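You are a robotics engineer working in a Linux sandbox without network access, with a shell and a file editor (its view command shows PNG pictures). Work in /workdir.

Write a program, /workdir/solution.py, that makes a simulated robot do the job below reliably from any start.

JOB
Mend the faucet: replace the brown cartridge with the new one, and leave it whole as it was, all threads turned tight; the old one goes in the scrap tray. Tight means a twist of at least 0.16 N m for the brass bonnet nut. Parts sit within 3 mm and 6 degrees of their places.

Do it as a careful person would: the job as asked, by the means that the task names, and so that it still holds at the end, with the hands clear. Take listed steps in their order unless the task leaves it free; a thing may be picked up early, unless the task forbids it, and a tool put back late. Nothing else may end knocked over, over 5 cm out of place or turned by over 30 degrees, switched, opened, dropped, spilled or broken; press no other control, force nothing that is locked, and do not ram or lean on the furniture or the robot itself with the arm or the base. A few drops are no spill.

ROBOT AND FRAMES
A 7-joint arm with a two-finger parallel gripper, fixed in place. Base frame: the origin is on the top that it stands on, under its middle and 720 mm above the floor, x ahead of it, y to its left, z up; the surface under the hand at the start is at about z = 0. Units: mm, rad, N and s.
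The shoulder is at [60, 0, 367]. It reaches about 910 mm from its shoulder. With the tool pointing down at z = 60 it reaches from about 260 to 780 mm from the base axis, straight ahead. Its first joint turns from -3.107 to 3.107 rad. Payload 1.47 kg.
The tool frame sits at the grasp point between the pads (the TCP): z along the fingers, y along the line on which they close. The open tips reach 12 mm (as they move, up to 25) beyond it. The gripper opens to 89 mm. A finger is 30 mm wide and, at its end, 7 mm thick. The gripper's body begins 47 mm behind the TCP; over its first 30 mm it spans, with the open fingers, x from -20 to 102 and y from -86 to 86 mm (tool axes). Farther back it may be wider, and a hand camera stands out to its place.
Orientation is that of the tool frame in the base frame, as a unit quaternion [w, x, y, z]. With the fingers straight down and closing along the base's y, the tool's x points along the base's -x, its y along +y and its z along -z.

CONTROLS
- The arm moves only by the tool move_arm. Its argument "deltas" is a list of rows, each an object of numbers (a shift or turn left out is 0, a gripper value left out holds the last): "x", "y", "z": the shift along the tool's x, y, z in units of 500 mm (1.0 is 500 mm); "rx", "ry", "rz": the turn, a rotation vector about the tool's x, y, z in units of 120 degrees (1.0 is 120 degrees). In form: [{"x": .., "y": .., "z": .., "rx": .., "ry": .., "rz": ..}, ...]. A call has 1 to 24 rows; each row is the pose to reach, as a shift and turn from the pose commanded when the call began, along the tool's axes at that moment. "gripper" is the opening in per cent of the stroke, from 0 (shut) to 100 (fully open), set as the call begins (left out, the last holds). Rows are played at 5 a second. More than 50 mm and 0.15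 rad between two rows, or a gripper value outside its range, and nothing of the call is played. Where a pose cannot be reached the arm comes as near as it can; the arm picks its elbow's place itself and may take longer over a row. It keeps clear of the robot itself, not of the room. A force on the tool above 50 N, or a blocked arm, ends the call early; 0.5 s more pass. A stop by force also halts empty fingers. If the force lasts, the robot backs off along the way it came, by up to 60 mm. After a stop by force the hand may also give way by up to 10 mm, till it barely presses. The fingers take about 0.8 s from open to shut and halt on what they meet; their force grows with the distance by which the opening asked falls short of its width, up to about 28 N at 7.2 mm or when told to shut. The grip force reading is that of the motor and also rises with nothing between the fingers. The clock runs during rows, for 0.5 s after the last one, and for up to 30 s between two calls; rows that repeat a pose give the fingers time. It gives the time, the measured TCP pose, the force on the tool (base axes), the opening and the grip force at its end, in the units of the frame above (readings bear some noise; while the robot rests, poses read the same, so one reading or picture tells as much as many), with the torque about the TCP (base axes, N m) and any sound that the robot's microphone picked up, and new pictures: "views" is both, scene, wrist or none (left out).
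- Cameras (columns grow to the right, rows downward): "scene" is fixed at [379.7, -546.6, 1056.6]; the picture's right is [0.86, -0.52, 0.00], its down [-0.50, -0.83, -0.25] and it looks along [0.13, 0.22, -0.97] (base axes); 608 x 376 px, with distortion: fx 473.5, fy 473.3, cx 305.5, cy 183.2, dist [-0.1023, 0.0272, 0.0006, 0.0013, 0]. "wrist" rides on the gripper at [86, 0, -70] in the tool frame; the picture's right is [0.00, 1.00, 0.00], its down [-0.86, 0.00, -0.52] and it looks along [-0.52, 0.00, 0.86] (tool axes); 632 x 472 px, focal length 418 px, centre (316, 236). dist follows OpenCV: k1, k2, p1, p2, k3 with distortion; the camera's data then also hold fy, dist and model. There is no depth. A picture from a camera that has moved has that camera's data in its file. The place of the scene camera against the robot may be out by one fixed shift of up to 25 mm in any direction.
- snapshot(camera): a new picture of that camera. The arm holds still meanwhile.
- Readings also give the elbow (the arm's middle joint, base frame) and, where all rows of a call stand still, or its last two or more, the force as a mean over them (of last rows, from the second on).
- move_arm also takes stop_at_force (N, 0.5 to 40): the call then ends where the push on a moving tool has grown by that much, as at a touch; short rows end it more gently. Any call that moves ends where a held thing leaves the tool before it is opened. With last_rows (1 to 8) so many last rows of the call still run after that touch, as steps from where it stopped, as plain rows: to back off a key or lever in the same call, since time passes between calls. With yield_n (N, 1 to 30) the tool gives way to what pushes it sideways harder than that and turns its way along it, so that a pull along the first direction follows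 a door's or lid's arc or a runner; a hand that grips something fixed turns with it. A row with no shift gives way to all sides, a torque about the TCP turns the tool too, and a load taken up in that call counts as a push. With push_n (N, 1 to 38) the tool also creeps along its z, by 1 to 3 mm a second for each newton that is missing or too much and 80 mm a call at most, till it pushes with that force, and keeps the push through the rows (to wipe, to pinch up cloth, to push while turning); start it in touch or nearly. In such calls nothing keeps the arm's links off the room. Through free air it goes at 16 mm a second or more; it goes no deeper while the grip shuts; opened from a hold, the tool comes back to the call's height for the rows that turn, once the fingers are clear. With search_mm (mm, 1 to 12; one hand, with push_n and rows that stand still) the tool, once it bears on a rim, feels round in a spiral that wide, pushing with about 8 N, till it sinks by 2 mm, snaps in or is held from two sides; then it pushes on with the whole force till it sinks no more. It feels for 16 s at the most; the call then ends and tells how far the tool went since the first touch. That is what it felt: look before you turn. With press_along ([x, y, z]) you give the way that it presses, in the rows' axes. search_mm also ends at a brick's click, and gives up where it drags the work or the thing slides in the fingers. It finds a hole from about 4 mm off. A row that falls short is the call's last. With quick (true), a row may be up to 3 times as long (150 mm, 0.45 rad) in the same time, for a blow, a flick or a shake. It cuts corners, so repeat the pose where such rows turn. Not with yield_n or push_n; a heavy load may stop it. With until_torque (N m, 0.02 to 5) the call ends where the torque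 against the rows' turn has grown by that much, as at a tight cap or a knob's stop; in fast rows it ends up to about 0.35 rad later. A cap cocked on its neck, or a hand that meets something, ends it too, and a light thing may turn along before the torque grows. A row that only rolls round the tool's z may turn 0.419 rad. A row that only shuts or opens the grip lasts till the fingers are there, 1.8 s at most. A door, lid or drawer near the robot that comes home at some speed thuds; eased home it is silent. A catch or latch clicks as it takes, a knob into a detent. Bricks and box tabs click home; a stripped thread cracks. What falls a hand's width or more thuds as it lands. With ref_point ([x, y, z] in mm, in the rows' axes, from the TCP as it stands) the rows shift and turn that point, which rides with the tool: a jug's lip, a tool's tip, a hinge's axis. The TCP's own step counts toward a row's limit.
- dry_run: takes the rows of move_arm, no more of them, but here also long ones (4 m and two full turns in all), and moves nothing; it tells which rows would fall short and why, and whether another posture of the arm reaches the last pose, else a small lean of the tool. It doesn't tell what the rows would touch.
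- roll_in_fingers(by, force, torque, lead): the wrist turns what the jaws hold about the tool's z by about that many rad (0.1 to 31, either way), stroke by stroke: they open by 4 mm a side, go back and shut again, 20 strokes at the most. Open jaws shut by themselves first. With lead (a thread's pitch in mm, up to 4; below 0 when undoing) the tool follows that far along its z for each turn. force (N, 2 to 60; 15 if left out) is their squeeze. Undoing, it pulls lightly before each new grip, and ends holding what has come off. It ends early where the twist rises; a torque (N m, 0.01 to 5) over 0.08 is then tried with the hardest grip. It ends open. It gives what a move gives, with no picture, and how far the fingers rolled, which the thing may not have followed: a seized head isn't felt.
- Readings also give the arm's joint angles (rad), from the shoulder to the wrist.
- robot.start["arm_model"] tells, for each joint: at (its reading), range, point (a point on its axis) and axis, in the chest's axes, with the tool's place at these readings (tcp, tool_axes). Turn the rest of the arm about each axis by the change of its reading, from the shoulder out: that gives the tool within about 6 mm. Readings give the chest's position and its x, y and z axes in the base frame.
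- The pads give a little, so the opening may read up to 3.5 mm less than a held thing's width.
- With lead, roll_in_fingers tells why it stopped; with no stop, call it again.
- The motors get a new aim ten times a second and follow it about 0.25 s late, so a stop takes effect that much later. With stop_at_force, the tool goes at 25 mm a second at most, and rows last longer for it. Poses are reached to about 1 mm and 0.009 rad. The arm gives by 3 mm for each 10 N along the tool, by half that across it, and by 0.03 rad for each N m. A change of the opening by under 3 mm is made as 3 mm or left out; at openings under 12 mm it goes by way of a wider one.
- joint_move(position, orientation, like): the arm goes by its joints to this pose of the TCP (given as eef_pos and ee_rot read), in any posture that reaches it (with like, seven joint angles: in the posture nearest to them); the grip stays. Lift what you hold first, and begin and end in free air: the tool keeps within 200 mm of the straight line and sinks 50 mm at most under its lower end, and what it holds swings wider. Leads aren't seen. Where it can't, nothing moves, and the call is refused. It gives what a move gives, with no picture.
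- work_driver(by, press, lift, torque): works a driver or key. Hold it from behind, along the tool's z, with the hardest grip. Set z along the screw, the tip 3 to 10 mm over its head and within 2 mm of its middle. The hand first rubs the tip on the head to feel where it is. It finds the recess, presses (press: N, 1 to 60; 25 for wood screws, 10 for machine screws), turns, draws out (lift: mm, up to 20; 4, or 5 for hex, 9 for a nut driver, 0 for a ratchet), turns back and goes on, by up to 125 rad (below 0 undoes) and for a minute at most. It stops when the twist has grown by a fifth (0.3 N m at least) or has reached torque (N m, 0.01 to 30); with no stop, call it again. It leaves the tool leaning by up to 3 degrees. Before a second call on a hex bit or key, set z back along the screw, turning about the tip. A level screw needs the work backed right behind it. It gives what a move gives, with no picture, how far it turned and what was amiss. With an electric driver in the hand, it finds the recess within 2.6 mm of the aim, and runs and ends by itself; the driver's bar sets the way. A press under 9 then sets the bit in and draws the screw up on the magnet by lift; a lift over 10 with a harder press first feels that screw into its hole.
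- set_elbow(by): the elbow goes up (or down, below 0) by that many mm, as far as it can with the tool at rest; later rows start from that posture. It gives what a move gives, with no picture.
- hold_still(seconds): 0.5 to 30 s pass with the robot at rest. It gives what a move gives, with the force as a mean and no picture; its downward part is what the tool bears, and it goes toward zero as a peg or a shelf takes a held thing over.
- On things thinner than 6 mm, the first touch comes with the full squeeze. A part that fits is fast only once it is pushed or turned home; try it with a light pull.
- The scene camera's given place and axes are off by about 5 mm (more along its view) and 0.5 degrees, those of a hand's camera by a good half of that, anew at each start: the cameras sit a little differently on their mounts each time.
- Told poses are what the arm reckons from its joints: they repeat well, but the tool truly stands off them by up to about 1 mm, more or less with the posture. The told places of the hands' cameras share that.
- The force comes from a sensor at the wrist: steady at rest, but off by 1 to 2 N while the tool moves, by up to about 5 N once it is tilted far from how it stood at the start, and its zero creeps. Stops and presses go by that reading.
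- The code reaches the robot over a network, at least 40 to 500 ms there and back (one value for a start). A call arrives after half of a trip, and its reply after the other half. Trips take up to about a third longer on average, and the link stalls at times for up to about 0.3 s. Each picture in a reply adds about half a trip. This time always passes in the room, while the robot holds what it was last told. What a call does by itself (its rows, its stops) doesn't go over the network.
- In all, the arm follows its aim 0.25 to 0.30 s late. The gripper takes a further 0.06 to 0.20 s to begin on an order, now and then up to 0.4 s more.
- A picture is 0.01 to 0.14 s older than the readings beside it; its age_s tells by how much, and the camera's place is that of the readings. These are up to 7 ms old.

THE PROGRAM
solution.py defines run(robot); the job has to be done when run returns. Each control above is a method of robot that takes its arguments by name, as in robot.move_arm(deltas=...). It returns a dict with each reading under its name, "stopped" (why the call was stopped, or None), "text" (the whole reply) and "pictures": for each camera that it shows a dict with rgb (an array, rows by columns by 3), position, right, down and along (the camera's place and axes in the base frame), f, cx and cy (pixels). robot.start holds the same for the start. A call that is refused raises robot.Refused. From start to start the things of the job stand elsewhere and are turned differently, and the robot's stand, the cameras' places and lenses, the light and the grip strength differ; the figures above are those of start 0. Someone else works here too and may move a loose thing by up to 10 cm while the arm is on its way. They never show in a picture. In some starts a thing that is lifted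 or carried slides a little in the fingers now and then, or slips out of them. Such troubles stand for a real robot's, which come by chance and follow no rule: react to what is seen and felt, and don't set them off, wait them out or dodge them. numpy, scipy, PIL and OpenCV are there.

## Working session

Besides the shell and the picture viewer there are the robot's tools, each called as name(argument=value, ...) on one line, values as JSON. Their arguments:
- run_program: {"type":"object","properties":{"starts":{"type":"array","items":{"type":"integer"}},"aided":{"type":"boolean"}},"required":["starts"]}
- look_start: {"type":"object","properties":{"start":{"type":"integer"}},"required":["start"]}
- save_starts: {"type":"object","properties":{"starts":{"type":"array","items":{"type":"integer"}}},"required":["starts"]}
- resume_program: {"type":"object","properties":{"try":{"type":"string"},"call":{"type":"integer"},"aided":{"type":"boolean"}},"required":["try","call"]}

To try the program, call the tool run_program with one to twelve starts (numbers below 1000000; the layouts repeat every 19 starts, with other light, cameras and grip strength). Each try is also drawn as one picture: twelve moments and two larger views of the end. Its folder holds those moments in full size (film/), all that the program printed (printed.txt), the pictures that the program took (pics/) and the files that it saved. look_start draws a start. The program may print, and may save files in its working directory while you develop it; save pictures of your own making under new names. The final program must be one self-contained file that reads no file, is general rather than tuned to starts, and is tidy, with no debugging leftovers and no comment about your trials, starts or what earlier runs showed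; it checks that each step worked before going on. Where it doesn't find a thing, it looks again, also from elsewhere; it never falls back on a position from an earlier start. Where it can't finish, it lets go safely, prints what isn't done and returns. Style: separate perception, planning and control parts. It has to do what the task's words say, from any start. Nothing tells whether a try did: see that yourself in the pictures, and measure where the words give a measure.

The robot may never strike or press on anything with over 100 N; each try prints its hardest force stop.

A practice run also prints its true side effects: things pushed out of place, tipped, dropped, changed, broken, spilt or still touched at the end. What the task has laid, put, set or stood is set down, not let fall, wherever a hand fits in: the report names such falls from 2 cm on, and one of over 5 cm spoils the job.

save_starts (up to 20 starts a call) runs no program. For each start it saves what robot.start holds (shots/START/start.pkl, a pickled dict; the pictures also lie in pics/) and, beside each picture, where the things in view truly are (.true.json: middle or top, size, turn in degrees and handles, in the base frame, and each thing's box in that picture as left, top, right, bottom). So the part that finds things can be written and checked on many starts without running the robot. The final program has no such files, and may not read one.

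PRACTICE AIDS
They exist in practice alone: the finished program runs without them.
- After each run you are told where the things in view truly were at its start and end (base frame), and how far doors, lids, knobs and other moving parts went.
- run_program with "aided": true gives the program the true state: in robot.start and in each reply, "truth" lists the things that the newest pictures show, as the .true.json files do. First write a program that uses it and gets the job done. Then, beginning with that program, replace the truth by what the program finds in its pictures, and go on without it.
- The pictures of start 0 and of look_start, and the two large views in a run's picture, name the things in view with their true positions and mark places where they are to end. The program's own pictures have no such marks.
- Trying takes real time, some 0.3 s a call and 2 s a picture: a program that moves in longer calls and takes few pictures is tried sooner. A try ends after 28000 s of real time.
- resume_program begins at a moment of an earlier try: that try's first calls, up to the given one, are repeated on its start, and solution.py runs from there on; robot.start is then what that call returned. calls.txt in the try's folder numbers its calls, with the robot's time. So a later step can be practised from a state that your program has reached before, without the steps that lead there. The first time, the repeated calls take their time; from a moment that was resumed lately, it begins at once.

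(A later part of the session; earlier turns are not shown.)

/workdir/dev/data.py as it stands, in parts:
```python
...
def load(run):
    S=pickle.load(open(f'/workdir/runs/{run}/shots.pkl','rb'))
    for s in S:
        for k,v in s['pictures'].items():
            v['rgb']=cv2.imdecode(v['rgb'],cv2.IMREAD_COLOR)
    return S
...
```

View /workdir/start0/pics/000_scene.png

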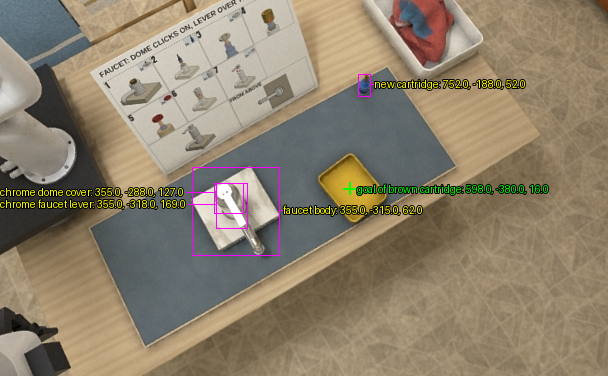

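```bash
cd /workdir/runs; cut -c1-420 013_start3/log.txt | sed -n '76,$p' | sed -e 's/ q\[[^]]*\]//'; cat 013_start3/printed.txt | tail -60
```

```text
76 put new cartridge move_arm {'gripper': 45.04504504504504} t270.9 p[225.2, -628.9, 47.0] F[-0.3, 0.0, -0.5] M[-0.04, 0.0, 0.04] w40.6 g0.0 []
77 put new cartridge move_arm {'views': 'wrist'} t272.4 p[225.4, -630.0, 109.2] F[-0.4, 0.0, -0.5] M[-0.04, -0.01, 0.04] w40.6 g0.1 []
78 hover new cartridge move_arm {'gripper': 45.04504504504504, 'views': 'wrist'} t275.1 p[224.5, -638.1, 136.4] F[-0.2, 0.0, -0.1] M[0.0, -0.03, 0.0] w40.6 g0.1 []
79 hover new cartridge move_arm {} t277.4 p[223.8, -638.1, 74.1] F[-0.3, -0.1, -0.4] M[0.02, -0.05, 0.0] w40.6 g0.1 []
80 grip new cartridge move_arm {'gripper': 0.0, 'views': 'wrist'} t278.9 p[223.8, -638.2, 74.4] F[-0.1, -0.1, -0.1] M[0.01, -0.02, 0.0] w15.6 g28.0 []
81 grip new cartridge move_arm {} t280.1 p[224.2, -637.5, 94.3] F[-0.4, -0.1, -0.7] M[0.02, -0.06, 0.01] w15.6 g27.7 []
82 bring new cartridge move_arm {'views': 'wrist'} t283.2 p[149.0, -485.7, 185.5] F[-0.2, 0.0, -0.7] M[0.0, -0.05, 0.0] w15.6 g27.6 []
83 fit new cartridge move_arm {} t284.4 p[149.4, -486.1, 177.4] F[-0.4, -0.1, -0.6] M[0.01, -0.06, 0.01] w15.6 g28.1 []
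84 fit new cartridge move_arm {'stop_at_force': 3.0} t285.7 p[149.1, -485.3, 171.6] F[-0.2, 0.8, -0.2] M[0.05, -0.01, 0.01] w15.6 g28.2 ["stopped in row 3: the force on the tool changed by as much as was asked; the commanded pose now lies on the row's line, as far along as the tool got"]
85 fit new cartridge move_arm {'push_n': 8, 'search_mm': 3} t303.0 p[149.8, -484.3, 163.0] F[-0.8, -1.4, 7.1] M[0.03, 0.11, 0.13] w15.6 g28.1 ['the tool went since the first touch: [0.7, 1.4, -8.8]']
86 fit new cartridge move_arm {} t303.9 p[149.8, -484.2, 163.1] F[-0.1, -3.6, 2.9] M[-0.02, 0.1, 0.0] w15.6 g27.6 []
87 fit new cartridge move_arm {'push_n': 10} t306.6 p[149.8, -484.2, 163.0] F[-0.8, -0.1, 9.2] M[0.03, 0.09, 0.01] w15.6 g27.7 []
88 fit new cartridge move_arm {} t307.6 p[149.7, -484.2, 163.1] F[-0.2, -3.4, 2.9] M[-0.04, 0.1, 0.02] w15.6 g28.0 []
89 fit new cartridge move_arm {'push_n': 18} t310.3 p[149.8, -484.9, 160.8] F[-1.8, 4.0, 17.3] M[0.23, 0.09, 0.01] w15.6 g27.3 []
90 fit new cartridge move_arm {} t311.2 p[149.8, -484.8, 160.9] F[-0.6, -1.4, 6.9] M[0.09, 0.09, -0.02] w15.6 g28.1 []
91 fit new cartridge move_arm {'push_n': 26} t313.9 p[149.7, -485.0, 156.4] F[-2.3, 8.0, 26.9] M[0.27, 0.16, 0.0] w15.6 g27.8 []
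92 fit new cartridge move_arm {} t314.9 p[149.6, -484.9, 156.5] F[-1.0, 0.5, 12.2] M[0.04, 0.12, 0.0] w15.6 g28.0 []
93 fit new cartridge move_arm {'gripper': 45.04504504504504} t317.0 p[149.6, -484.9, 156.7] F[0.1, 0.0, -0.1] M[0.0, 0.02, 0.01] w40.6 g0.0 []
94 fitted new cartridge move_arm {} t318.4 p[148.7, -482.0, 210.8] F[0.0, -0.2, -0.3] M[0.03, -0.01, 0.01] w40.6 g0.1 []
95 fitted new cartridge move_arm {'views': 'wrist'} t319.5 p[148.8, -486.2, 218.8] F[0.2, -0.3, -0.3] M[0.03, 0.03, 0.01] w40.6 g0.0 []
96 hover washer move_arm {'gripper': 49.54954954954955, 'views': 'wrist'} t322.7 p[-73.1, -448.6, 83.3] F[0.0, -0.4, -0.3] M[0.05, 0.01, 0.01] w44.5 g0.1 []
97 hover washer move_arm {} t324.7 p[-73.3, -448.7, 38.1] F[0.1, 0.0, -0.3] M[-0.01, 0.02, 0.01] w44.5 g0.0 []
98 grip washer move_arm {'gripper': 0.0, 'views': 'wrist'} t326.1 p[-73.2, -448.7, 37.9] F[0.2, 0.0, -0.3] M[0.0, 0.04, 0.01] w28.9 g28.1 []
99 grip washer move_arm {} t327.3 p[-72.9, -448.4, 58.0] F[-0.1, -0.3, -0.3] M[0.03, -0.01, 0.01] w28.9 g27.9 []
100 bring washer move_arm {'views': 'wrist'} t330.2 p[149.1, -486.6, 211.8] F[0.1, 0.0, -0.2] M[0.0, 0.03, 0.01] w28.9 g27.8 []
101 fit washer move_arm {} t331.4 p[148.6, -487.2, 203.8] F[0.1, -0.1, -0.3] M[0.02, 0.03, 0.01] w28.9 g28.0 []
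102 fit washer move_arm {'stop_at_force': 3.0} t334.0 p[148.8, -486.7, 174.0] F[0.1, 0.0, -0.4] M[0.0, 0.02, 0.01] w28.9 g27.3 ["stopped in row 9: the force on the tool changed by as much as was asked; the commanded pose now lies on the row's line, as far along as the tool got"]
103 fit washer move_arm {'push_n': 8, 'search_mm': 3} t352.6 p[149.4, -484.5, 156.2] F[0.5, 1.4, 6.3] M[0.04, -0.02, 0.01] w28.9 g27.5 ['the tool went since the first touch: [0.5, 2.1, -0.9]']
104 fit washer move_arm {} t353.4 p[149.1, -484.1, 156.3] F[0.6, -0.7, 2.7] M[0.03, 0.05, 0.01] w28.9 g27.3 []
105 fit washer move_arm {'gripper': 49.54954954954955} t355.2 p[148.3, -482.9, 154.3] F[0.2, -0.3, -0.4] M[0.05, 0.03, 0.02] w44.1 g0.0 []
106 fitted washer move_arm {} t356.5 p[148.4, -482.8, 218.0] F[-0.2, -0.4, -0.4] M[0.04, -0.02, 0.0] w44.1 g0.1 []
107 fitted washer move_arm {'views': 'wrist'} t357.6 p[148.8, -485.4, 218.3] F[0.0, -0.2, -0.5] M[0.03, 0.0, 0.02] w44.1 g0.1 []
108 hover bonnet nut move_arm {'gripper': 67.56756756756756, 'views': 'wrist'} t360.7 p[128.5, -649.5, 92.9] F[-0.1, -0.3, -0.3] M[0.03, -0.01, 0.02] w60.1 g0.1 []
109 hover bonnet nut move_arm {} t362.5 p[128.3, -651.3, 48.5] F[0.0, -0.2, -0.1] M[0.01, 0.0, 0.01] w60.1 g0.2 []
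110 grip bonnet nut move_arm {'gripper': 0.0, 'views': 'wrist'} t364.4 p[128.4, -651.3, 48.9] F[-0.2, -0.2, -0.1] M[0.04, 0.01, 0.01] w42.1 g27.4 []
111 grip bonnet nut move_arm {} t365.6 p[128.9, -651.3, 68.7] F[0.3, 0.0, -1.3] M[-0.01, 0.04, 0.0] w42.1 g28.0 []
112 bring bonnet nut move_arm {'views': 'wrist'} t368.8 p[149.1, -485.6, 222.8] F[-0.1, -0.1, -0.9] M[0.01, -0.01, 0.01] w42.1 g28.0 []
113 fit bonnet nut move_arm {} t370.0 p[148.6, -486.1, 214.1] F[-0.1, -0.2, -0.8] M[0.02, -0.01, 0.02] w42.1 g27.4 []
114 fit bonnet nut move_arm {'stop_at_force': 3.0} t374.3 p[148.7, -485.9, 151.2] F[-0.1, -0.3, -1.1] M[0.03, 0.0, 0.01] w42.1 g27.8 ["stopped in row 18: the force on the tool changed by as much as was asked; the commanded pose now lies on the row's line, as far along as the tool got"]
115 fit bonnet nut move_arm {'push_n': 8, 'search_mm': 3} t392.0 p[149.8, -485.2, 143.1] F[3.0, 1.6, 8.2] M[0.02, 0.07, -0.11] w41.3 g26.1 ['the tool went since the first touch: [1.5, 0.5, -1.5]']
116 fit bonnet nut move_arm {} t392.9 p[149.8, -485.2, 143.1] F[3.5, -3.0, 3.1] M[0.0, 0.07, -0.09] w41.3 g26.2 []
117 fit bonnet nut roll_in_fingers {'by': 31, 'force': 30, 'lead': 1.5, 'torque': 0.25} t458.4 p[150.6, -484.3, 141.5] F[0.0, -0.2, -0.4] M[0.03, 0.01, 0.01] w61.6 g0.1 ['fingers rolled: 18.151', 'strokes: 7']
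118 fit bonnet nut roll_in_fingers {'by': 31, 'force': 30, 'lead': 1.5, 'torque': 0.25} t481.8 p[150.6, -484.2, 141.7] F[0.4, -0.4, 0.0] M[0.04, 0.05, 0.01] w62.0 g0.0 ['fingers rolled: 0.541', 'strokes: 2', 'stopped: the twist at the wrist rose to the torque asked for']
119 fit bonnet nut move_arm {'gripper': 67.56756756756756} t483.1 p[150.6, -484.2, 141.7] F[0.3, -0.4, 0.0] M[0.04, 0.05, 0.01] w59.3 g0.0 []
120 fitted bonnet nut move_arm {} t484.6 p[150.4, -483.7, 218.9] F[0.1, -0.3, -0.4] M[0.03, 0.03, 0.01] w59.3 g0.0 []
121 fitted bonnet nut move_arm {'views': 'wrist'} t486.9 p[149.2, -486.8, 219.4] F[0.2, -0.5, -0.3] M[0.06, 0.05, 0.01] w59.3 g0.0 []
122 hover limit ring move_arm {'gripper': 49.54954954954955, 'views': 'wrist'} t490.4 p[267.0, -575.7, 83.1] F[0.2, -0.3, -0.2] M[0.03, 0.02, 0.01] w44.1 g0.0 []
123 hover limit ring move_arm {} t492.3 p[266.5, -575.4, 38.9] F[0.2, -0.3, -0.2] M[0.04, 0.03, 0.01] w44.1 g0.1 []
124 grip limit ring move_arm {'gripper': 0.0, 'views': 'wrist'} t493.6 p[266.6, -575.4, 39.0] F[0.3, -0.2, 0.1] M[0.02, 0.05, 0.01] w27.3 g28.0 []
125 grip limit ring move_arm {} t495.0 p[266.8, -575.4, 58.8] F[0.2, -0.5, 0.2] M[0.07, 0.04, 0.01] w27.3 g28.0 []
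126 bring limit ring move_arm {'views': 'wrist'} t498.1 p[148.7, -485.9, 213.2] F[0.5, -0.3, 0.1] M[0.03, 0.08, 0.01] w27.3 g28.3 []
127 fit limit ring move_arm {} t499.3 p[148.7, -486.4, 204.7] F[0.2, -0.2, -0.2] M[0.02, 0.04, 0.01] w27.3 g28.0 []
128 fit limit ring move_arm {'stop_at_force': 3.0} t502.0 p[149.5, -486.3, 176.6] F[0.2, -0.1, 0.4] M[0.03, 0.03, 0.0] w27.3 g28.0 ["stopped in row 9: the force on the tool changed by as much as was asked; the commanded pose now lies on the row's line, as far along as the tool got"]
129 fit limit ring move_arm {'push_n': 8, 'search_mm': 3} t509.9 p[148.9, -483.4, 168.0] F[0.0, -0.3, -0.2] M[0.04, 0.0, 0.01] w27.3 g27.8 ['the tool went since the first touch: [-0.5, 4.0, -8.6]', 'stopped in row 10: it sank and bears again, or is held from two sides; the commanded pose is now the measured one']
130 fit limit ring move_arm {} t510.8 p[149.0, -483.6, 170.1] F[0.2, -0.4, -0.2] M[0.04, 0.02, 0.01] w27.3 g28.3 []
131 fit limit ring move_arm {'gripper': 49.54954954954955} t512.8 p[149.0, -483.6, 170.1] F[0.2, -0.3, -0.1] M[0.03, 0.02, 0.01] w44.5 g0.0 []
132 fitted limit ring move_arm {} t514.1 p[148.6, -483.8, 221.5] F[0.2, -0.1, -0.3] M[0.0, 0.04, 0.01] w44.5 g0.1 []
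133 fitted limit ring move_arm {'views': 'wrist'} t515.2 p[149.5, -486.1, 218.6] F[0.2, -0.1, 0.0] M[0.02, 0.03, 0.0] w44.5 g0.1 []
134 hover dome move_arm {'gripper': 78.82882882882883, 'views': 'wrist'} t518.5 p[64.8, -330.2, 111.4] F[0.2, -0.3, 0.0] M[0.03, 0.03, 0.01] w70.6 g0.1 []
135 hover dome move_arm {} t520.5 p[65.6, -331.0, 58.1] F[0.2, -0.3, -0.2] M[0.04, 0.04, 0.0] w70.6 g0.2 []
136 grip dome move_arm {'gripper': 0.0, 'views': 'wrist'} t522.4 p[65.5, -330.8, 58.4] F[0.1, 0.0, 0.1] M[0.02, 0.01, 0.01] w49.9 g27.5 []
137 grip dome move_arm {} t523.6 p[65.2, -330.8, 78.7] F[0.2, -0.4, -0.6] M[0.05, 0.03, 0.01] w49.9 g27.6 []
138 bring dome move_arm {'views': 'wrist'} t526.5 p[149.0, -486.0, 231.8] F[0.2, -0.1, -0.2] M[0.01, 0.03, 0.01] w49.9 g27.4 []
139 fit dome move_arm {} t527.8 p[149.3, -485.1, 224.5] F[0.2, -0.3, -0.7] M[0.03, 0.02, 0.01] w49.9 g27.9 []
140 fit dome move_arm {'stop_at_force': 3.0} t530.8 p[149.3, -485.1, 185.7] F[0.3, -0.3, -0.5] M[0.03, 0.04, 0.01] w49.9 g28.6 ["stopped in row 12: the force on the tool changed by as much as was asked; the commanded pose now lies on the row's line, as far along as the tool got"]
141 fit dome move_arm {'push_n': 8, 'search_mm': 3} t535.4 p[150.0, -484.7, 167.3] F[0.5, 0.0, 0.7] M[0.04, 0.06, 0.01] w49.9 g27.6 ['the tool went since the first touch: [0.8, 1.8, -18.1]', 'stopped in row 10: it sank and bears again, or is held from two sides; the commanded pose is now the measured one']
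142 fit dome move_arm {} t536.4 p[149.8, -484.6, 168.0] F[0.1, -0.3, -0.4] M[0.02, 0.01, 0.01] w49.9 g26.9 []
143 fit dome move_arm {'gripper': 78.82882882882883} t538.1 p[149.8, -484.4, 169.2] F[0.2, -0.3, -0.2] M[0.03, 0.03, 0.01] w69.8 g0.1 []
144 fitted dome move_arm {} t539.4 p[149.8, -484.5, 220.1] F[0.2, -0.1, -0.1] M[0.0, 0.02, 0.01] w69.8 g0.1 []
145 fitted dome move_arm {'views': 'wrist'} t540.5 p[149.4, -486.4, 219.1] F[0.3, -0.1, -0.1] M[0.0, 0.05, 0.01] w69.8 g0.2 []
146 fitted dome move_arm {'gripper': 20.27027027027027} t542.6 p[149.4, -486.4, 219.1] F[0.3, -0.3, -0.3] M[0.03, 0.05, 0.0] w17.6 g0.2 []
147 fitted dome move_arm {'stop_at_force': 3.0} t544.5 p[149.1, -486.8, 202.8] F[-0.2, 0.1, 0.8] M[0.05, 0.02, 0.01] w17.9 g0.2 ["stopped in row 7: the force on the tool changed by as much as was asked; the commanded pose now lies on the row's line, as far along as the tool got"]
148 fitted dome move_arm {'push_n': 8} t546.9 p[149.5, -487.0, 202.4] F[-0.5, 1.5, 7.7] M[0.21, 0.04, 0.02] w17.9 g1.0 []
149 fitted dome move_arm {} t547.8 p[149.5, -486.8, 202.6] F[-0.3, 0.0, 4.0] M[0.12, 0.06, 0.02] w17.9 g0.2 []
150 fitted dome move_arm {'push_n': 14} t550.1 p[149.7, -487.2, 202.3] F[0.5, 5.1, 14.2] M[0.39, 0.03, 0.02] w18.3 g1.2 []
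151 fitted dome move_arm {} t551.0 p[149.6, -486.9, 202.6] F[0.7, 0.6, 6.1] M[0.16, 0.02, 0.0] w17.9 g0.2 []
152 fitted dome move_arm {'push_n': 20} t553.3 p[149.9, -487.5, 202.2] F[0.0, 6.2, 19.7] M[0.53, 0.08, 0.03] w18.3 g2.1 []
153 fitted dome move_arm {} t554.2 p[149.8, -487.3, 202.4] F[0.6, 2.4, 10.0] M[0.3, 0.05, 0.0] w17.9 g1.2 []
154 fitted dome move_arm {'push_n': 26} t556.5 p[150.4, -488.3, 202.1] F[-0.3, 8.7, 25.7] M[0.71, 0.15, 0.03] w18.7 g3.8 []
155 fitted dome move_arm {} t557.4 p[150.1, -487.4, 202.3] F[0.5, 3.2, 12.0] M[0.33, 0.05, 0.01] w17.9 g1.1 []
156 fitted dome move_arm {'views': 'wrist'} t558.5 p[147.9, -483.4, 213.3] F[0.3, -0.3, -0.1] M[0.03, 0.04, 0.01] w17.6 g0.0 []
157 hover lever move_arm {'gripper': 58.55855855855856, 'views': 'wrist'} t561.2 p[11.4, -426.7, 83.8] F[0.2, -0.4, 0.0] M[0.05, 0.03, 0.01] w51.5 g0.1 []
158 hover lever move_arm {} t563.0 p[12.7, -427.4, 40.1] F[0.4, -0.4, 0.0] M[0.04, 0.06, 0.02] w51.5 g0.0 []
159 grip lever move_arm {'gripper': 0.0, 'views': 'wrist'} t564.6 p[12.7, -427.3, 40.1] F[0.2, 0.0, 0.2] M[0.04, 0.04, 0.01] w32.0 g27.9 []
160 grip lever move_arm {} t565.8 p[12.3, -426.5, 59.6] F[0.2, -0.4, -0.8] M[0.06, 0.01, 0.01] w32.0 g28.3 []
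161 bring lever move_arm {'views': 'wrist'} t568.5 p[149.0, -486.9, 214.4] F[0.1, -0.2, -0.8] M[0.02, 0.01, 0.01] w32.0 g28.1 []
162 fit lever move_arm {} t569.7 p[148.8, -486.7, 206.1] F[0.2, -0.3, -0.9] M[0.04, 0.01, 0.01] w32.0 g28.4 []
163 fit lever move_arm {'stop_at_force': 3.0} t571.1 p[149.2, -486.3, 201.4] F[0.4, -0.1, -0.8] M[0.02, 0.05, 0.01] w32.0 g28.3 ["stopped in row 3: the force on the tool changed by as much as was asked; the commanded pose now lies on the row's line, as far along as the tool got"]
164 fit lever move_arm {'push_n': 8, 'search_mm': 3} t582.0 p[148.5, -482.2, 188.2] F[1.4, -1.2, 0.1] M[0.02, -0.02, 0.01] w32.0 g28.5 ['the tool went since the first touch: [-0.8, 3.8, 0.1]', 'stopped in row 10: it sank and bears again, or is held from two sides; the commanded pose is now the measured one']
165 fit lever move_arm {} t582.9 p[148.5, -482.3, 189.6] F[1.0, -1.0, -1.3] M[0.0, 0.0, 0.0] w32.0 g27.3 []
166 fit lever move_arm {'gripper': 58.55855855855856} t584.6 p[148.5, -482.3, 189.7] F[0.1, -0.3, 0.0] M[0.04, 0.0, 0.0] w52.3 g0.1 []
167 fitted lever move_arm {} t585.8 p[148.5, -482.6, 220.3] F[0.4, -0.3, -0.2] M[0.05, 0.07, 0.01] w51.9 g0.0 []
168 fitted lever move_arm {'views': 'wrist'} t586.9 p[148.9, -485.8, 219.1] F[0.1, -0.1, 0.0] M[0.0, 0.01, 0.01] w52.3 g0.0 []
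169 fitted lever move_arm {} t588.1 p[149.0, -485.6, 299.1] F[0.7, 0.0, -0.4] M[0.0, 0.08, 0.01] w52.3 g0.1 []
new cartridge room 20 lean 0.65
grip new cartridge 24.6 28.0 [-0.1   0.11 -0.48] (array([10.5, -0.4,  2. ]), 1, True)
  carried (array([ 9.7, -0.5,  1.6]), 1, True) 
  touch -0.2
  put [ 224. -639.   12.] ([224.0, -638.0, 52.0], 93.0, 0, [12.0, 91.0], True)
grip new cartridge 15.6 28.0 [-0.14 -0.14 -0.2 ] (array([ 0.8,  0.1, 22.4]), 0, True)
  brought (array([ 0.3, -0.4, 22.5]), 1, True) 
  pre [ 0.5  0.  20. ]
  touch [ 0.2  0.8 14.2]
  search [0.9 1.9 5.7] None
  press 10 5.6 
  press 18 3.4 
  press 26 -1.0 
  fitted ([149.0, -485.0, 135.0], 39.0, 1, [95.0, 174.0], True)
washer room 20 lean 0.0
grip washer 28.9 28.1 [ 0.16 -0.16 -0.26] (array([ 0.2, -0.2, 22.9]), 0, True)
  brought (array([-0.2, -0.9, 22.8]), 0, True) 
  pre [-0.  -0.7 46.9]
  touch [ 0.2 -0.2 17.1]
  search [ 0.5  2.4 -0.6] None
  fitted ([149.0, -484.0, 133.0], -37.0, 0, [131.0, 136.0], True)
bonnet nut room 20 lean 0.0
grip bonnet nut 42.1 27.4 [ 0.26 -0.03 -0.07] (array([-0.3, -0.6, 17.9]), 0, True)
  brought (array([-1. , -0.4, 17.8]), 0, True) 
  pre [-0.3  0.1 74.2]
  touch [-0.2  0.3 11.3]
  search [0.9 1.  3.2] None
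  roll 18.151 [ 150.6 -484.3  141.5] None 
  roll 0.541 [ 150.6 -484.2  141.7] the twist at the wrist rose to the torque asked for 
  fitted ([151.0, -484.0, 122.0], -32.0, 0, [103.0, 140.0], True)
limit ring room 20 lean 0.0
grip limit ring 27.3 28.0 [ 0.27 -0.32  0.01] (array([ 0.7, -0.3, 23. ]), 0, True)
  brought (array([ 0. , -0.3, 23.2]), 0, True) 
MOVED faucet {'name': 'faucet body', 'centre': [135.0, -507.0, 62.0], 'size': [150.0, 185.0, 99.0], 'yaw': -35.0, 'tilt': 0, 'foot_top_z': [12.0, 111.0]}
  pre [-0.3 -0.3 37.7]
  touch [ 0.5 -0.2  9.6]
  search [0.  2.5 3.1] stopped in row 10: it sank and bears again, or is held from two sides; the commanded pose is now the measured one
  fitted ([149.0, -484.0, 144.0], -20.0, 0, [140.0, 148.0], True)
dome room 20 lean 0.0
grip dome 49.9 27.5 [ 0.19 -0.19  0.22] (array([ 1.2, -0.5, 18.4]), 0, True)
  brought (array([ 0.8, -0.6, 17.8]), 0, True) 
MOVED faucet {'name': 'faucet body', 'centre': [135.0, -507.0, 62.0], 'size': [150.0, 185.0, 99.0], 'yaw': -35.0, 'tilt': 0, 'foot_top_z': [12.0, 111.0]}
  pre [-0.   0.4 79.1]
  touch [-0.   0.4 40.3]
  search [ 0.5  0.9 22.6] stopped in row 10: it sank and bears again, or is held from two sides; the commanded pose is now the measured one
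  fitted ([149.0, -486.0, 149.0], -35.0, 6, [118.0, 180.0], True)
  top [ 149.1 -486.8  202.8]
  press 8 202.4 
  press 14 202.3 
  press 20 202.2 
  press 26 202.1 
  fitted ([151.0, -484.0, 129.0], -32.0, 0, [100.0, 157.0], True)
lever room 20 lean 0.0
grip lever 32.0 27.9 [ 0.22 -0.12  0.13] (array([30. ,  0.4, 17. ]), 0, True)
  brought (array([28.8,  0.1, 16.3]), 0, True) 
MOVED faucet {'name': 'faucet body', 'centre': [135.0, -507.0, 62.0], 'size': [150.0, 185.0, 99.0], 'yaw': -35.0, 'tilt': 0, 'foot_top_z': [12.0, 111.0]}
  pre [ 0.  -0.4 18. ]
  touch [ 0.4 -0.  13.3]
  search [-0.3  4.   1.5] stopped in row 10: it sank and bears again, or is held from two sides; the commanded pose is now the measured one
  fitted ([131.0, -506.0, 170.0], -38.0, 3, [157.0, 184.0], True)
```

View /workdir/runs/013_start3/film.png

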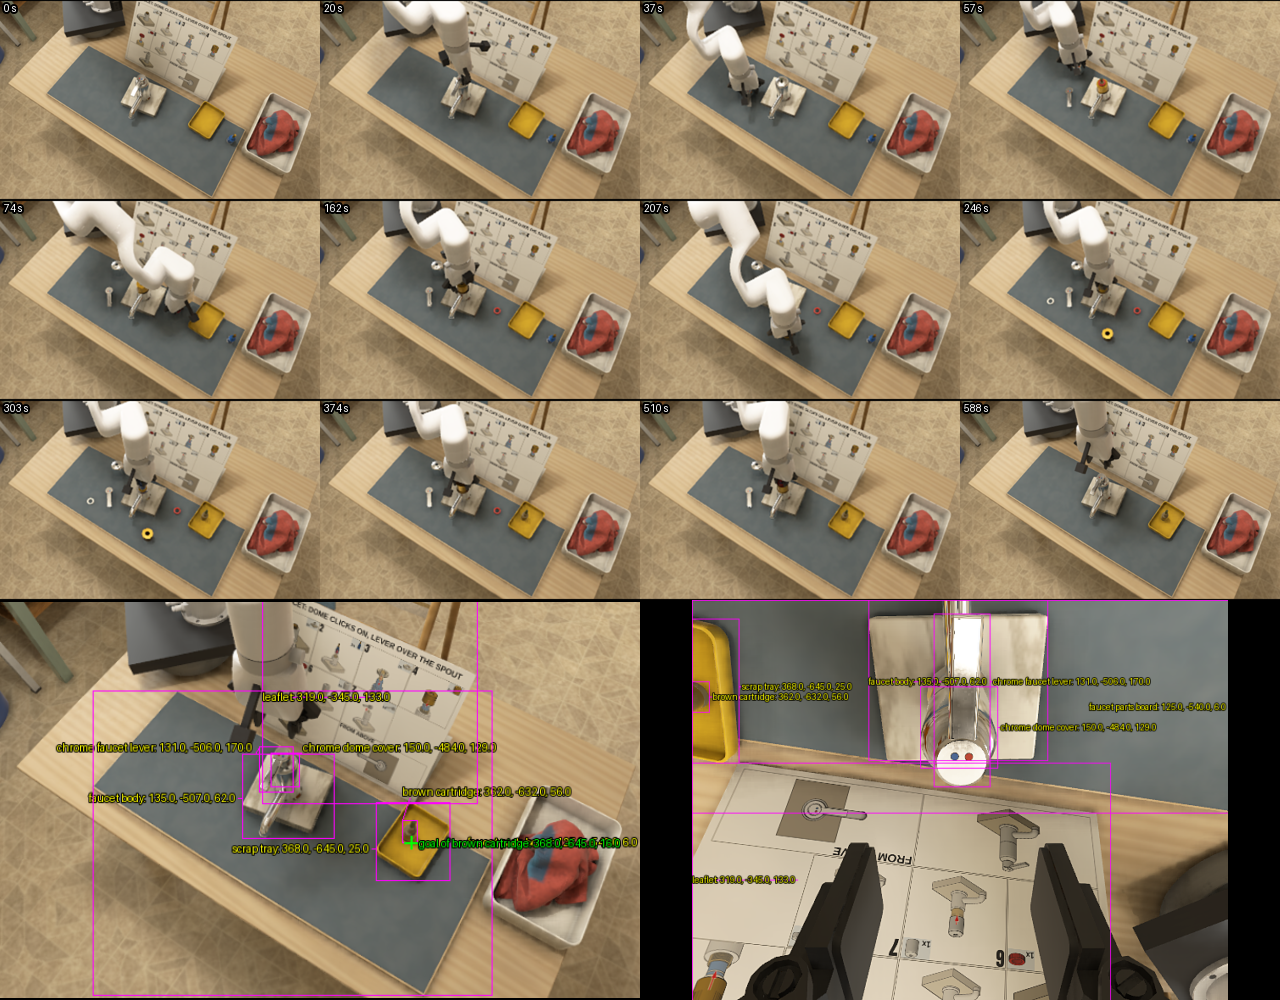

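```bash
cd /workdir/runs; for r in 012_start3 013_start1 013_start5 013_start18; do echo == $r; grep -E "(grip|lift|carry) old|fit new|lift dome" $r/log.txt | sed -e 's/ q\[[^]]*\]//' -e 's/; the commanded.*//' -e 's/move_arm//' | cut -c1-210; done
```

```text
== 012_start3
32 lift dome  {} t63.6 p[149.5, -485.1, 145.3] F[0.5, -2.3, -5.7] M[0.0, -0.01, 0.0] w49.9 g27.8 []
33 lift dome  {} t65.0 p[148.9, -485.7, 149.5] F[0.0, 0.0, -0.8] M[0.01, -0.01, 0.01] w49.9 g27.8 ['heard: pop']
34 lift dome  {} t66.3 p[149.0, -485.6, 151.2] F[-0.1, -0.1, -0.5] M[0.02, -0.01, 0.0] w49.9 g28.0 []
35 lift dome  {} t67.6 p[148.9, -485.3, 153.1] F[-0.1, 0.0, -0.5] M[0.01, -0.02, 0.0] w49.9 g27.5 []
36 lift dome  {} t68.9 p[149.0, -485.5, 154.9] F[-0.2, 0.0, -0.6] M[-0.01, -0.01, 0.0] w49.9 g27.6 []
37 lift dome  {'views': 'wrist'} t71.0 p[149.2, -485.6, 236.2] F[0.1, 0.0, -0.4] M[0.0, 0.02, 0.0] w49.9 g27.6 []
85 grip old cartridge  {'gripper': 0.0, 'views': 'wrist'} t253.8 p[147.6, -485.6, 140.3] F[-2.3, 1.3, 0.6] M[0.04, 0.0, 0.0] w28.9 g28.2 []
86 lift old cartridge  {} t255.2 p[147.8, -485.2, 141.7] F[-2.2, 2.0, -0.9] M[0.03, 0.0, -0.02] w28.9 g27.8 []
87 lift old cartridge  {} t256.5 p[148.1, -485.7, 143.9] F[-1.9, 2.1, -1.1] M[-0.02, -0.02, 0.0] w28.9 g28.4 []
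88 lift old cartridge  {} t257.8 p[148.0, -486.0, 146.3] F[-1.2, 0.2, -0.4] M[0.03, -0.03, 0.0] w28.9 g27.8 []
89 lift old cartridge  {} t259.2 p[147.9, -485.9, 148.2] F[-0.7, 0.2, -0.6] M[0.03, -0.02, -0.01] w28.9 g28.1 []
90 lift old cartridge  {} t260.5 p[148.0, -486.0, 150.3] F[-0.5, 0.0, -0.2] M[0.03, 0.0, 0.0] w28.9 g27.9 []
91 lift old cartridge  {} t261.9 p[148.3, -485.8, 151.8] F[-2.4, 0.0, -1.3] M[0.05, 0.03, -0.01] w28.9 g28.0 []
92 lift old cartridge  {} t263.2 p[148.2, -486.2, 154.3] F[-0.7, -0.3, -0.6] M[0.05, 0.0, -0.01] w28.9 g28.5 []
93 lift old cartridge  {'views': 'wrist'} t264.5 p[148.8, -485.9, 171.6] F[-0.1, -0.1, -0.2] M[0.01, -0.01, 0.0] w28.9 g28.0 []
94 carry old cartridge  {'views': 'wrist'} t267.7 p[361.3, -630.8, 89.8] F[0.2, -0.2, -0.4] M[0.03, 0.0, 0.0] w5.1 g26.7 []
== 013_start1
20 lift dome  {} t52.2 p[212.2, -271.3, 148.2] F[0.1, -0.2, -0.4] M[0.03, 0.01, -0.01] w50.0 g27.3 ['heard: pop']
21 lift dome  {} t53.6 p[212.0, -271.4, 150.3] F[0.1, 0.0, -0.5] M[0.0, 0.01, -0.02] w50.0 g26.6 []
22 lift dome  {} t55.1 p[212.1, -271.6, 152.2] F[0.2, 0.3, -0.8] M[-0.05, 0.03, -0.01] w50.0 g26.3 []
23 lift dome  {} t56.5 p[212.0, -271.3, 154.5] F[0.1, -0.2, -0.9] M[0.02, 0.02, 0.0] w50.0 g26.4 []
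24 lift dome  {'views': 'wrist'} t58.7 p[212.7, -271.4, 241.6] F[0.2, 0.2, -0.7] M[-0.02, 0.04, -0.01] w50.0 g26.8 []
59 grip old cartridge  {'gripper': 0.0, 'views': 'wrist'} t229.7 p[211.7, -270.9, 140.6] F[-0.1, -0.3, -0.8] M[0.06, -0.06, 0.02] w24.8 g27.1 []
60 lift old cartridge  {} t231.3 p[211.7, -270.8, 140.6] F[0.7, -1.6, -6.8] M[-0.04, -0.04, 0.01] w24.8 g27.5 []
61 lift old cartridge  {} t232.7 p[211.7, -270.5, 142.3] F[0.1, -0.4, -7.5] M[0.01, 0.0, 0.0] w24.8 g27.1 []
62 lift old cartridge  {} t234.1 p[212.3, -270.8, 144.5] F[-1.4, 0.9, -7.2] M[0.05, 0.02, 0.0] w24.8 g27.1 []
63 lift old cartridge  {} t235.5 p[212.3, -270.9, 146.8] F[0.0, -0.7, -7.6] M[0.01, -0.07, 0.01] w24.8 g26.4 []
64 lift old cartridge  {} t236.9 p[212.2, -270.7, 149.4] F[-0.9, 0.5, -6.0] M[-0.01, -0.07, 0.0] w24.8 g27.0 []
65 lift old cartridge  {} t238.3 p[212.1, -270.6, 150.7] F[-0.2, -0.2, -6.3] M[-0.03, -0.07, 0.0] w24.8 g26.9 []
66 lift old cartridge  {'views': 'wrist'} t239.7 p[212.0, -271.1, 178.4] F[0.0, 0.1, -1.4] M[-0.01, -0.01, 0.0] w24.8 g27.0 []
67 carry old cartridge  {'views': 'wrist'} t243.5 p[587.3, -371.0, 91.3] F[-0.2, -0.3, -1.3] M[0.06, -0.03, 0.0] w24.8 g26.9 []
68 carry old cartridge  {'stop_at_force': 3.0} t246.5 p[588.1, -371.2, 61.5] F[-0.1, 0.0, -0.4] M[0.0, -0.04, 0.0] w24.8 g27.4 ["stopped in row 10: the force on the tool changed by as much as was asked
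76 fit new cartridge  {} t264.2 p[211.7, -271.3, 176.9] F[0.0, 0.2, -1.3] M[-0.02, -0.01, 0.01] w15.9 g27.1 []
77 fit new cartridge  {'stop_at_force': 3.0} t265.8 p[211.8, -271.8, 169.3] F[-0.1, -0.1, -0.5] M[0.0, 0.02, 0.01] w15.9 g27.1 ["stopped in row 4: the force on the tool changed by as much as was asked
78 fit new cartridge  {'push_n': 10} t268.6 p[212.8, -272.6, 168.0] F[-2.5, 1.0, 8.2] M[0.05, 0.06, 0.02] w15.9 g27.1 []
79 fit new cartridge  {} t269.6 p[212.8, -272.6, 168.1] F[-1.2, -0.7, 3.2] M[-0.02, 0.05, 0.02] w15.9 g27.3 []
80 fit new cartridge  {'push_n': 18} t272.4 p[213.1, -273.6, 163.1] F[-2.5, 3.4, 17.6] M[0.18, 0.1, 0.01] w15.9 g27.1 []
81 fit new cartridge  {} t273.4 p[213.1, -273.6, 163.2] F[0.2, -1.0, 5.0] M[0.04, 0.01, -0.01] w15.9 g26.8 []
82 fit new cartridge  {'push_n': 26} t276.2 p[213.3, -273.9, 157.1] F[-4.3, 6.8, 25.2] M[0.17, 0.12, -0.01] w15.9 g26.4 []
83 fit new cartridge  {} t277.3 p[213.2, -273.8, 157.2] F[1.0, 0.2, 9.1] M[0.08, 0.03, -0.01] w15.9 g27.5 []
84 fit new cartridge  {'gripper': 45.04504504504504} t279.5 p[213.2, -273.8, 157.3] F[-0.2, -0.1, -0.8] M[0.03, -0.03, 0.0] w39.7 g0.0 []
== 013_start5
20 lift dome  {} t50.4 p[43.3, -470.1, 147.8] F[0.1, -1.3, -0.9] M[-0.02, 0.05, 0.0] w50.0 g27.7 ['heard: pop']
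21 lift dome  {} t51.7 p[43.5, -470.4, 149.8] F[0.0, -0.2, -0.5] M[0.03, 0.0, 0.0] w50.0 g28.2 []
22 lift dome  {} t53.1 p[43.5, -470.5, 151.5] F[-0.2, -0.4, -0.8] M[0.06, -0.03, 0.0] w50.0 g27.4 []
23 lift dome  {} t54.4 p[43.4, -470.4, 153.3] F[0.1, -0.3, -0.6] M[0.04, 0.02, 0.0] w50.0 g27.8 []
24 lift dome  {'views': 'wrist'} t56.5 p[43.8, -469.8, 241.2] F[0.3, -0.6, -1.0] M[0.09, 0.04, 0.0] w50.0 g28.0 []
59 grip old cartridge  {'gripper': 0.0, 'views': 'wrist'} t232.8 p[43.7, -469.9, 140.1] F[0.5, -0.7, 0.3] M[0.05, 0.03, 0.0] w24.8 g28.2 []
60 lift old cartridge  {} t234.2 p[43.7, -469.9, 140.1] F[0.5, -2.8, -5.0] M[-0.1, 0.04, 0.0] w24.8 g27.4 []
61 lift old cartridge  {} t235.5 p[43.6, -469.6, 140.3] F[0.4, -4.6, -8.7] M[-0.1, 0.06, 0.0] w24.8 g28.3 []
62 lift old cartridge  {} t236.9 p[43.6, -469.5, 140.7] F[0.2, -6.5, -12.3] M[-0.16, 0.06, -0.02] w24.8 g27.9 []
63 lift old cartridge  {} t238.2 p[43.5, -469.3, 142.2] F[-0.2, -7.1, -13.1] M[-0.18, 0.0, -0.02] w24.8 g27.5 []
64 lift old cartridge  {} t239.5 p[43.6, -469.3, 144.4] F[-1.0, -6.4, -12.5] M[-0.12, 0.1, -0.02] w24.8 g28.1 []
65 lift old cartridge  {} t240.9 p[44.0, -469.2, 145.4] F[-0.7, -4.6, -12.1] M[-0.11, 0.1, -0.01] w24.8 g27.6 []
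66 lift old cartridge  {'views': 'wrist'} t242.4 p[44.1, -469.5, 182.4] F[0.2, -0.5, -0.4] M[0.07, 0.03, 0.0] w24.8 g28.3 []
67 carry old cartridge  {'views': 'wrist'} t246.8 p[336.0, -660.1, 90.4] F[0.1, -0.7, -0.5] M[0.1, 0.02, 0.0] w24.8 g28.3 []
68 carry old cartridge  {'stop_at_force': 3.0} t249.8 p[335.9, -660.9, 60.8] F[0.2, -0.3, 0.1] M[0.04, 0.0, 0.0] w24.8 g28.0 ["stopped in row 10: the force on the tool changed by as much as was asked
84 fit new cartridge  {} t280.9 p[44.2, -469.8, 177.6] F[0.5, -0.2, -0.6] M[0.03, 0.07, 0.0] w15.7 g28.4 []
85 fit new cartridge  {'stop_at_force': 3.0} t282.4 p[44.6, -470.6, 168.9] F[-0.5, -1.5, -1.8] M[-0.03, 0.02, 0.03] w15.7 g27.7 ["stopped in row 4: the force on the tool changed by as much as was asked
86 fit new cartridge  {'push_n': 10} t285.1 p[44.4, -470.9, 164.0] F[0.1, 2.3, 9.3] M[0.21, 0.01, 0.02] w15.7 g27.8 []
87 fit new cartridge  {} t286.0 p[44.3, -470.9, 164.0] F[1.1, 0.0, 5.1] M[0.13, -0.01, 0.01] w15.7 g27.9 []
88 fit new cartridge  {'push_n': 18} t288.8 p[44.6, -471.2, 157.0] F[0.9, 6.0, 15.8] M[0.24, 0.02, 0.01] w15.7 g28.5 []
89 fit new cartridge  {} t289.7 p[44.6, -471.1, 157.1] F[0.9, 1.3, 6.8] M[0.13, 0.08, 0.02] w15.7 g27.9 []
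90 fit new cartridge  {'push_n': 26} t292.4 p[44.5, -471.2, 156.0] F[0.7, 10.3, 24.9] M[0.35, 0.06, 0.03] w15.7 g27.5 []
91 fit new cartridge  {} t293.4 p[44.4, -471.1, 156.1] F[0.8, 2.3, 9.0] M[0.11, 0.08, 0.02] w15.7 g27.8 []
92 fit new cartridge  {'gripper': 45.04504504504504} t295.5 p[44.5, -471.1, 156.2] F[0.3, -0.5, -0.7] M[0.07, 0.04, 0.0] w40.5 g0.2 []
== 013_start18
19 lift dome  {} t44.2 p[311.5, 204.3, 146.5] F[1.3, 1.1, -5.6] M[0.06, -0.07, -0.01] w50.0 g27.7 []
20 lift dome  {} t45.4 p[311.3, 204.2, 146.5] F[1.7, 1.6, -8.5] M[0.09, -0.12, 0.0] w50.0 g27.7 []
21 lift dome  {} t46.6 p[311.2, 204.3, 151.1] F[0.0, -0.3, -0.2] M[0.03, 0.0, -0.01] w50.0 g27.4 ['heard: pop']
22 lift dome  {} t47.8 p[311.2, 204.0, 153.3] F[-0.1, -0.3, -0.2] M[0.04, -0.02, -0.01] w50.0 g27.5 []
23 lift dome  {'views': 'wrist'} t49.8 p[311.3, 204.7, 242.1] F[0.1, -0.2, 0.0] M[0.03, 0.02, 0.0] w50.0 g27.2 []
57 grip old cartridge  {'gripper': 0.0, 'views': 'wrist'} t236.9 p[310.8, 204.1, 139.9] F[0.0, -0.2, 0.8] M[-0.01, -0.01, 0.01] w24.8 g27.9 []
58 lift old cartridge  {} t238.2 p[310.7, 204.1, 139.9] F[2.4, 1.1, -5.7] M[0.06, -0.05, -0.06] w24.8 g28.0 []
59 lift old cartridge  {} t239.4 p[310.3, 204.1, 140.3] F[3.9, 2.3, -9.9] M[0.04, -0.08, -0.01] w24.8 g27.4 []
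60 lift old cartridge  {} t240.6 p[310.5, 203.8, 141.8] F[4.8, 3.0, -12.3] M[0.07, -0.19, -0.02] w24.8 g28.0 []
61 lift old cartridge  {} t241.8 p[310.4, 204.0, 143.5] F[4.1, 1.2, -11.9] M[0.06, -0.11, -0.01] w24.8 g27.8 []
62 lift old cartridge  {} t243.1 p[310.7, 203.8, 145.9] F[3.6, 1.4, -12.2] M[0.04, -0.19, -0.01] w24.8 g28.4 []
63 lift old cartridge  {} t244.3 p[310.2, 203.8, 148.5] F[2.7, 0.9, -8.8] M[0.05, -0.11, -0.01] w24.8 g27.8 []
64 lift old cartridge  {'views': 'wrist'} t245.5 p[310.3, 204.0, 180.0] F[-0.1, 0.0, -0.2] M[-0.01, -0.01, -0.01] w24.8 g27.4 []
65 carry old cartridge  {'views': 'wrist'} t248.8 p[314.9, 568.1, 90.5] F[0.1, 0.1, -0.5] M[-0.01, 0.03, 0.0] w24.8 g27.4 []
66 carry old cartridge  {'stop_at_force': 3.0} t251.5 p[315.7, 568.5, 60.2] F[-0.1, 0.6, 0.8] M[-0.03, 0.0, 0.0] w24.8 g28.4 ["stopped in row 10: the force on the tool changed by as much as was asked
82 fit new cartridge  {} t279.9 p[310.9, 203.6, 177.4] F[-0.3, -0.1, -0.1] M[0.02, -0.03, -0.01] w16.0 g27.7 []
83 fit new cartridge  {'stop_at_force': 3.0} t281.2 p[311.8, 204.4, 168.8] F[1.0, 0.5, -2.6] M[0.11, -0.05, -0.01] w16.0 g27.4 ["stopped in row 4: the force on the tool changed by as much as was asked
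84 fit new cartridge  {'push_n': 10} t283.8 p[312.1, 204.7, 164.8] F[-3.0, -0.6, 10.2] M[-0.04, 0.09, -0.03] w16.0 g27.6 []
85 fit new cartridge  {} t284.6 p[312.1, 204.7, 164.8] F[-1.2, 0.8, 4.6] M[0.03, 0.05, -0.09] w16.0 g28.2 []
86 fit new cartridge  {'push_n': 18} t287.2 p[312.6, 205.0, 157.6] F[-3.9, -2.8, 17.7] M[-0.05, 0.09, 0.05] w16.0 g28.3 []
87 fit new cartridge  {} t288.1 p[312.5, 205.0, 157.7] F[0.3, 0.3, 6.4] M[-0.01, -0.02, 0.04] w16.0 g28.1 []
88 fit new cartridge  {'push_n': 26} t290.7 p[312.9, 205.7, 156.3] F[-7.4, -5.3, 26.4] M[-0.09, 0.12, 0.04] w16.0 g28.4 []
89 fit new cartridge  {} t291.5 p[312.8, 205.6, 156.5] F[0.0, 0.6, 6.6] M[-0.08, -0.02, 0.06] w16.0 g27.4 []
90 fit new cartridge  {'gripper': 45.04504504504504} t293.5 p[312.8, 205.6, 156.5] F[-0.4, 0.1, 0.3] M[0.0, -0.05, 0.0] w39.6 g0.1 []
```

```bash
cd /workdir/runs; for r in 012_start3 013_start1 013_start3 013_start5 013_start18; do echo == $r; grep -E -A4 "^grip (lever|old)" $r/printed.txt | cut -c1-200; done; python3 -c "
import pickle
s=pickle.load(open('/workdir/shots/0/start.pkl','rb'))
print({k:v for k,v in s['pictures']['wrist'].items() if k!='rgb'}); print(s['eef_pos'],s['ee_rot']); print(s['arm_model'])
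"
```

```text
== 012_start3
grip lever 32.0 [0.08 0.1  0.13] (array([30.6, -0.6, 18.8]), 5, True)
  pull [(np.float64(-1.0), np.float64(188.2), ''), (np.float64(-0.8), np.float64(189.0), ''), (np.float64(-0.9), np.float64(190.4), ''), (np.float64(-1.0), np.float64(191.2), ''), (np.float64(-1.0), n
  lifted (array([31.1,  0. , 18.7]), 5, True) 
  carried (array([30.5, -0.3, 18.5]), 5, True) 
  touch 0.4
--
grip old cartridge 28.9 [-1.63  0.96  0.35] (array([-0.1,  0.8,  4.3]), 5, True)
  pull [(np.float64(-1.0), np.float64(141.7), ''), (np.float64(-1.1), np.float64(143.9), ''), (np.float64(-0.6), np.float64(146.3), ''), (np.float64(-0.5), np.float64(148.2), ''), (np.float64(-0.4), n
  lifted (array([ 0.6,  0.4, 35.6]), 3, True) 
LOST old cartridge [ 361.3 -630.8   89.8] 5.1 None 
([337.0, -618.0, 45.0], 143.0, 105, [22.0, 67.0], True) 
== 013_start1
grip lever 32.1 27.2 [ 0.11 -0.08 -0.26] (array([30.4,  0.2, 18.5]), 5, True)
  lifted (array([29.9,  0.3, 17.8]), 5, True) 
  carried (array([29.9, -0.1, 18.5]), 5, True) 
  touch 0.5
  put [ 352. -220.   12.] ([374.0, -238.0, 24.0], 53.0, 0, [12.0, 35.0], True)
--
grip old cartridge 24.8 27.1 [-0.16 -0.1  -0.71] (array([ 0.1, -0.3,  5.6]), 0, True)
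  pull [(-6.5, 140.6, ''), (-8.0, 142.3, ''), (-7.3, 144.5, ''), (-7.8, 146.8, ''), (-6.2, 149.4, ''), (-6.2, 150.7, '')]
  lifted (array([-0.1, -0. ,  6.4]), 0, True) 
  carried (array([-0.3,  0.2,  6.3]), 0, True) 
  touch -0.1
--
grip lever 32.1 26.7 [-0.32 -0.12 -0.53] (array([29.4,  0. , 15.2]), 0, True)
  brought (array([30.1, -0.4, 17.6]), 4, True) 
  pre [-0.6  0.7 18.5]
  touch [-0.4  0.2 12.9]
  search [-1.3 -1.5  1.7] stopped in row 10: it sank and bears again, or is held from two sides; the commanded pose is now the measured one
== 013_start3
grip lever 32.0 28.2 [-0.14  0.24 -0.04] (array([29.6, -0.2, 18.1]), 5, True)
  lifted (array([29.9, -0.3, 17.2]), 5, True) 
  carried (array([30.4, -0.2, 18.3]), 4, True) 
  touch 0.7
  put [  12. -427.   12.] ([8.0, -457.0, 24.0], -7.0, 0, [12.0, 35.0], True)
--
grip old cartridge 25.0 28.4 [ 0.26 -0.35 -0.01] (array([-0.1, -0.3,  5.2]), 0, True)
  pull [(-4.5, 140.2, ''), (-9.9, 140.2, ''), (-12.7, 141.0, ''), (-15.1, 141.1, ''), (-16.2, 142.5, ''), (-16.1, 144.9, '')]
  lifted (array([-0.8,  0.3,  6.1]), 0, True) 
  carried (array([-0.2,  0.1,  6.2]), 0, True) 
  touch 0.3
--
grip lever 32.0 27.9 [ 0.22 -0.12  0.13] (array([30. ,  0.4, 17. ]), 0, True)
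  brought (array([28.8,  0.1, 16.3]), 0, True) 
MOVED faucet {'name': 'faucet body', 'centre': [135.0, -507.0, 62.0], 'size': [150.0, 185.0, 99.0], 'yaw': -35.0, 'tilt': 0, 'foot_top_z': [12.0, 111.0]}
  pre [ 0.  -0.4 18. ]
  touch [ 0.4 -0.  13.3]
== 013_start5
grip lever 32.1 28.1 [ 0.08 -0.2  -0.16] (array([29.6, -0.1, 18.4]), 5, True)
  lifted (array([30.1, -0.2, 18.1]), 5, True) 
  carried (array([29.7,  0.6, 17.4]), 4, True) 
  touch 0.2
  put [  70. -615.   12.] ([70.0, -646.0, 24.0], 1.0, 0, [12.0, 35.0], True)
--
grip old cartridge 24.8 28.2 [ 0.32 -0.46 -0.08] (array([-0.2, -0.2,  5.1]), 1, True)
  pull [(-4.7, 140.1, ''), (-8.7, 140.3, ''), (-12.4, 140.7, ''), (-13.0, 142.2, ''), (-12.7, 144.4, ''), (-12.2, 145.4, '')]
  lifted (array([-0.1,  0.5,  5.4]), 1, True) 
  carried (array([-0.5,  0.9,  5.4]), 1, True) 
  touch -0.3
--
grip lever 32.1 27.8 [-0.05 -0.69 -0.11] (array([30.5,  1.2, 16.2]), 0, True)
  brought (array([29.8,  0.6, 16.7]), 0, True) 
  pre [-0.3  0.  18. ]
  touch [ 0.2 -1.   0.1]
  fitted ([15.0, -480.0, 170.0], -72.0, 3, [156.0, 184.0], True)
== 013_start18
grip lever 32.1 28.0 [-0.28 -0.11  0.48] (array([29.8, -0.4, 18.5]), 5, True)
  lifted (array([30.6, -0.1, 17.9]), 5, True) 
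  carried (array([30.6,  0.2, 18.1]), 5, True) 
  touch 0.4
  put [219. 329.  12.] ([220.0, 358.0, 24.0], 177.0, 0, [12.0, 35.0], True)
--
grip old cartridge 24.8 27.9 [ 0.22 -0.12  0.61] (array([-0.6, -0.5,  4.9]), 0, True)
  pull [(-5.7, 139.9, ''), (-10.0, 140.3, ''), (-12.4, 141.8, ''), (-12.1, 143.5, ''), (-12.2, 145.9, ''), (-8.7, 148.5, '')]
  lifted (array([-0.2, -0.2,  6. ]), 0, True) 
  carried (array([-0.5, -0.8,  4.5]), 0, True) 
  touch -0.7
--
grip lever 32.1 28.4 [-0.33  0.05  0.25] (array([29.1, -0.9, 14.8]), 0, True)
  brought (array([28.6, -0.7, 15.5]), 1, True) 
  pre [ 0.1  0.4 18.3]
  touch [0.6 0.8 0.6]
  fitted ([332.0, 225.0, 170.0], 136.0, 4, [155.0, 184.0], True)
{'position': array([ -17.1, -461.6,  503. ]), 'right': array([-0.001 ,  1.    ,  0.0016]), 'down': array([8.553e-01, 1.000e-04, 5.181e-01]), 'along': array([ 0.5181,  0.0019, -0.8553]), 'f': 417.7, 'cx': 316.0, 'cy': 236.0, 'age_s': 0.11}
[69.8, -461.6, 432.7] [0.0, 0.0, 1.0, 0.0]
{'at': [-1.57656, -0.05917, 0.02618, 1.80467, 0.00105, 1.39609, 1.59052], 'range': [[-3.05433, 3.05433], [-2.02458, 2.05949], [-3.05433, 3.05433], [-0.05236, 3.15905], [-3.05433, 3.05433], [-1.65806, 3.10669], [-3.05433, 3.05433]], 'point': [[60.0, 0.0, 0.0], [60.0, 0.0, 0.0], [60.1, 17.3, 292.5], [61.2, -35.1, 295.6], [68.3, -385.7, 312.4], [68.3, -385.7, 312.4], [69.8, -461.7, 215.4]], 'axis': [[0.0, 0.0, 1.0], [1.0, -0.0058, 0.0], [0.0003, 0.0592, 0.9982], [0.9998, 0.0204, -0.0015], [0.0198, -0.9846, -0.1738], [0.9998, 0.0202, -0.0006], [-0.0006, 0.0, -1.0]], 'slides': [False, False, False, False, False, False, False], 'tcp': [69.7, -461.7, 65.6], 'tool_axes': [[-1.0, -0.0004, 0.0006], [-0.0004, 1.0, 0.0], [-0.0006, 0.0, -1.0]]}
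```

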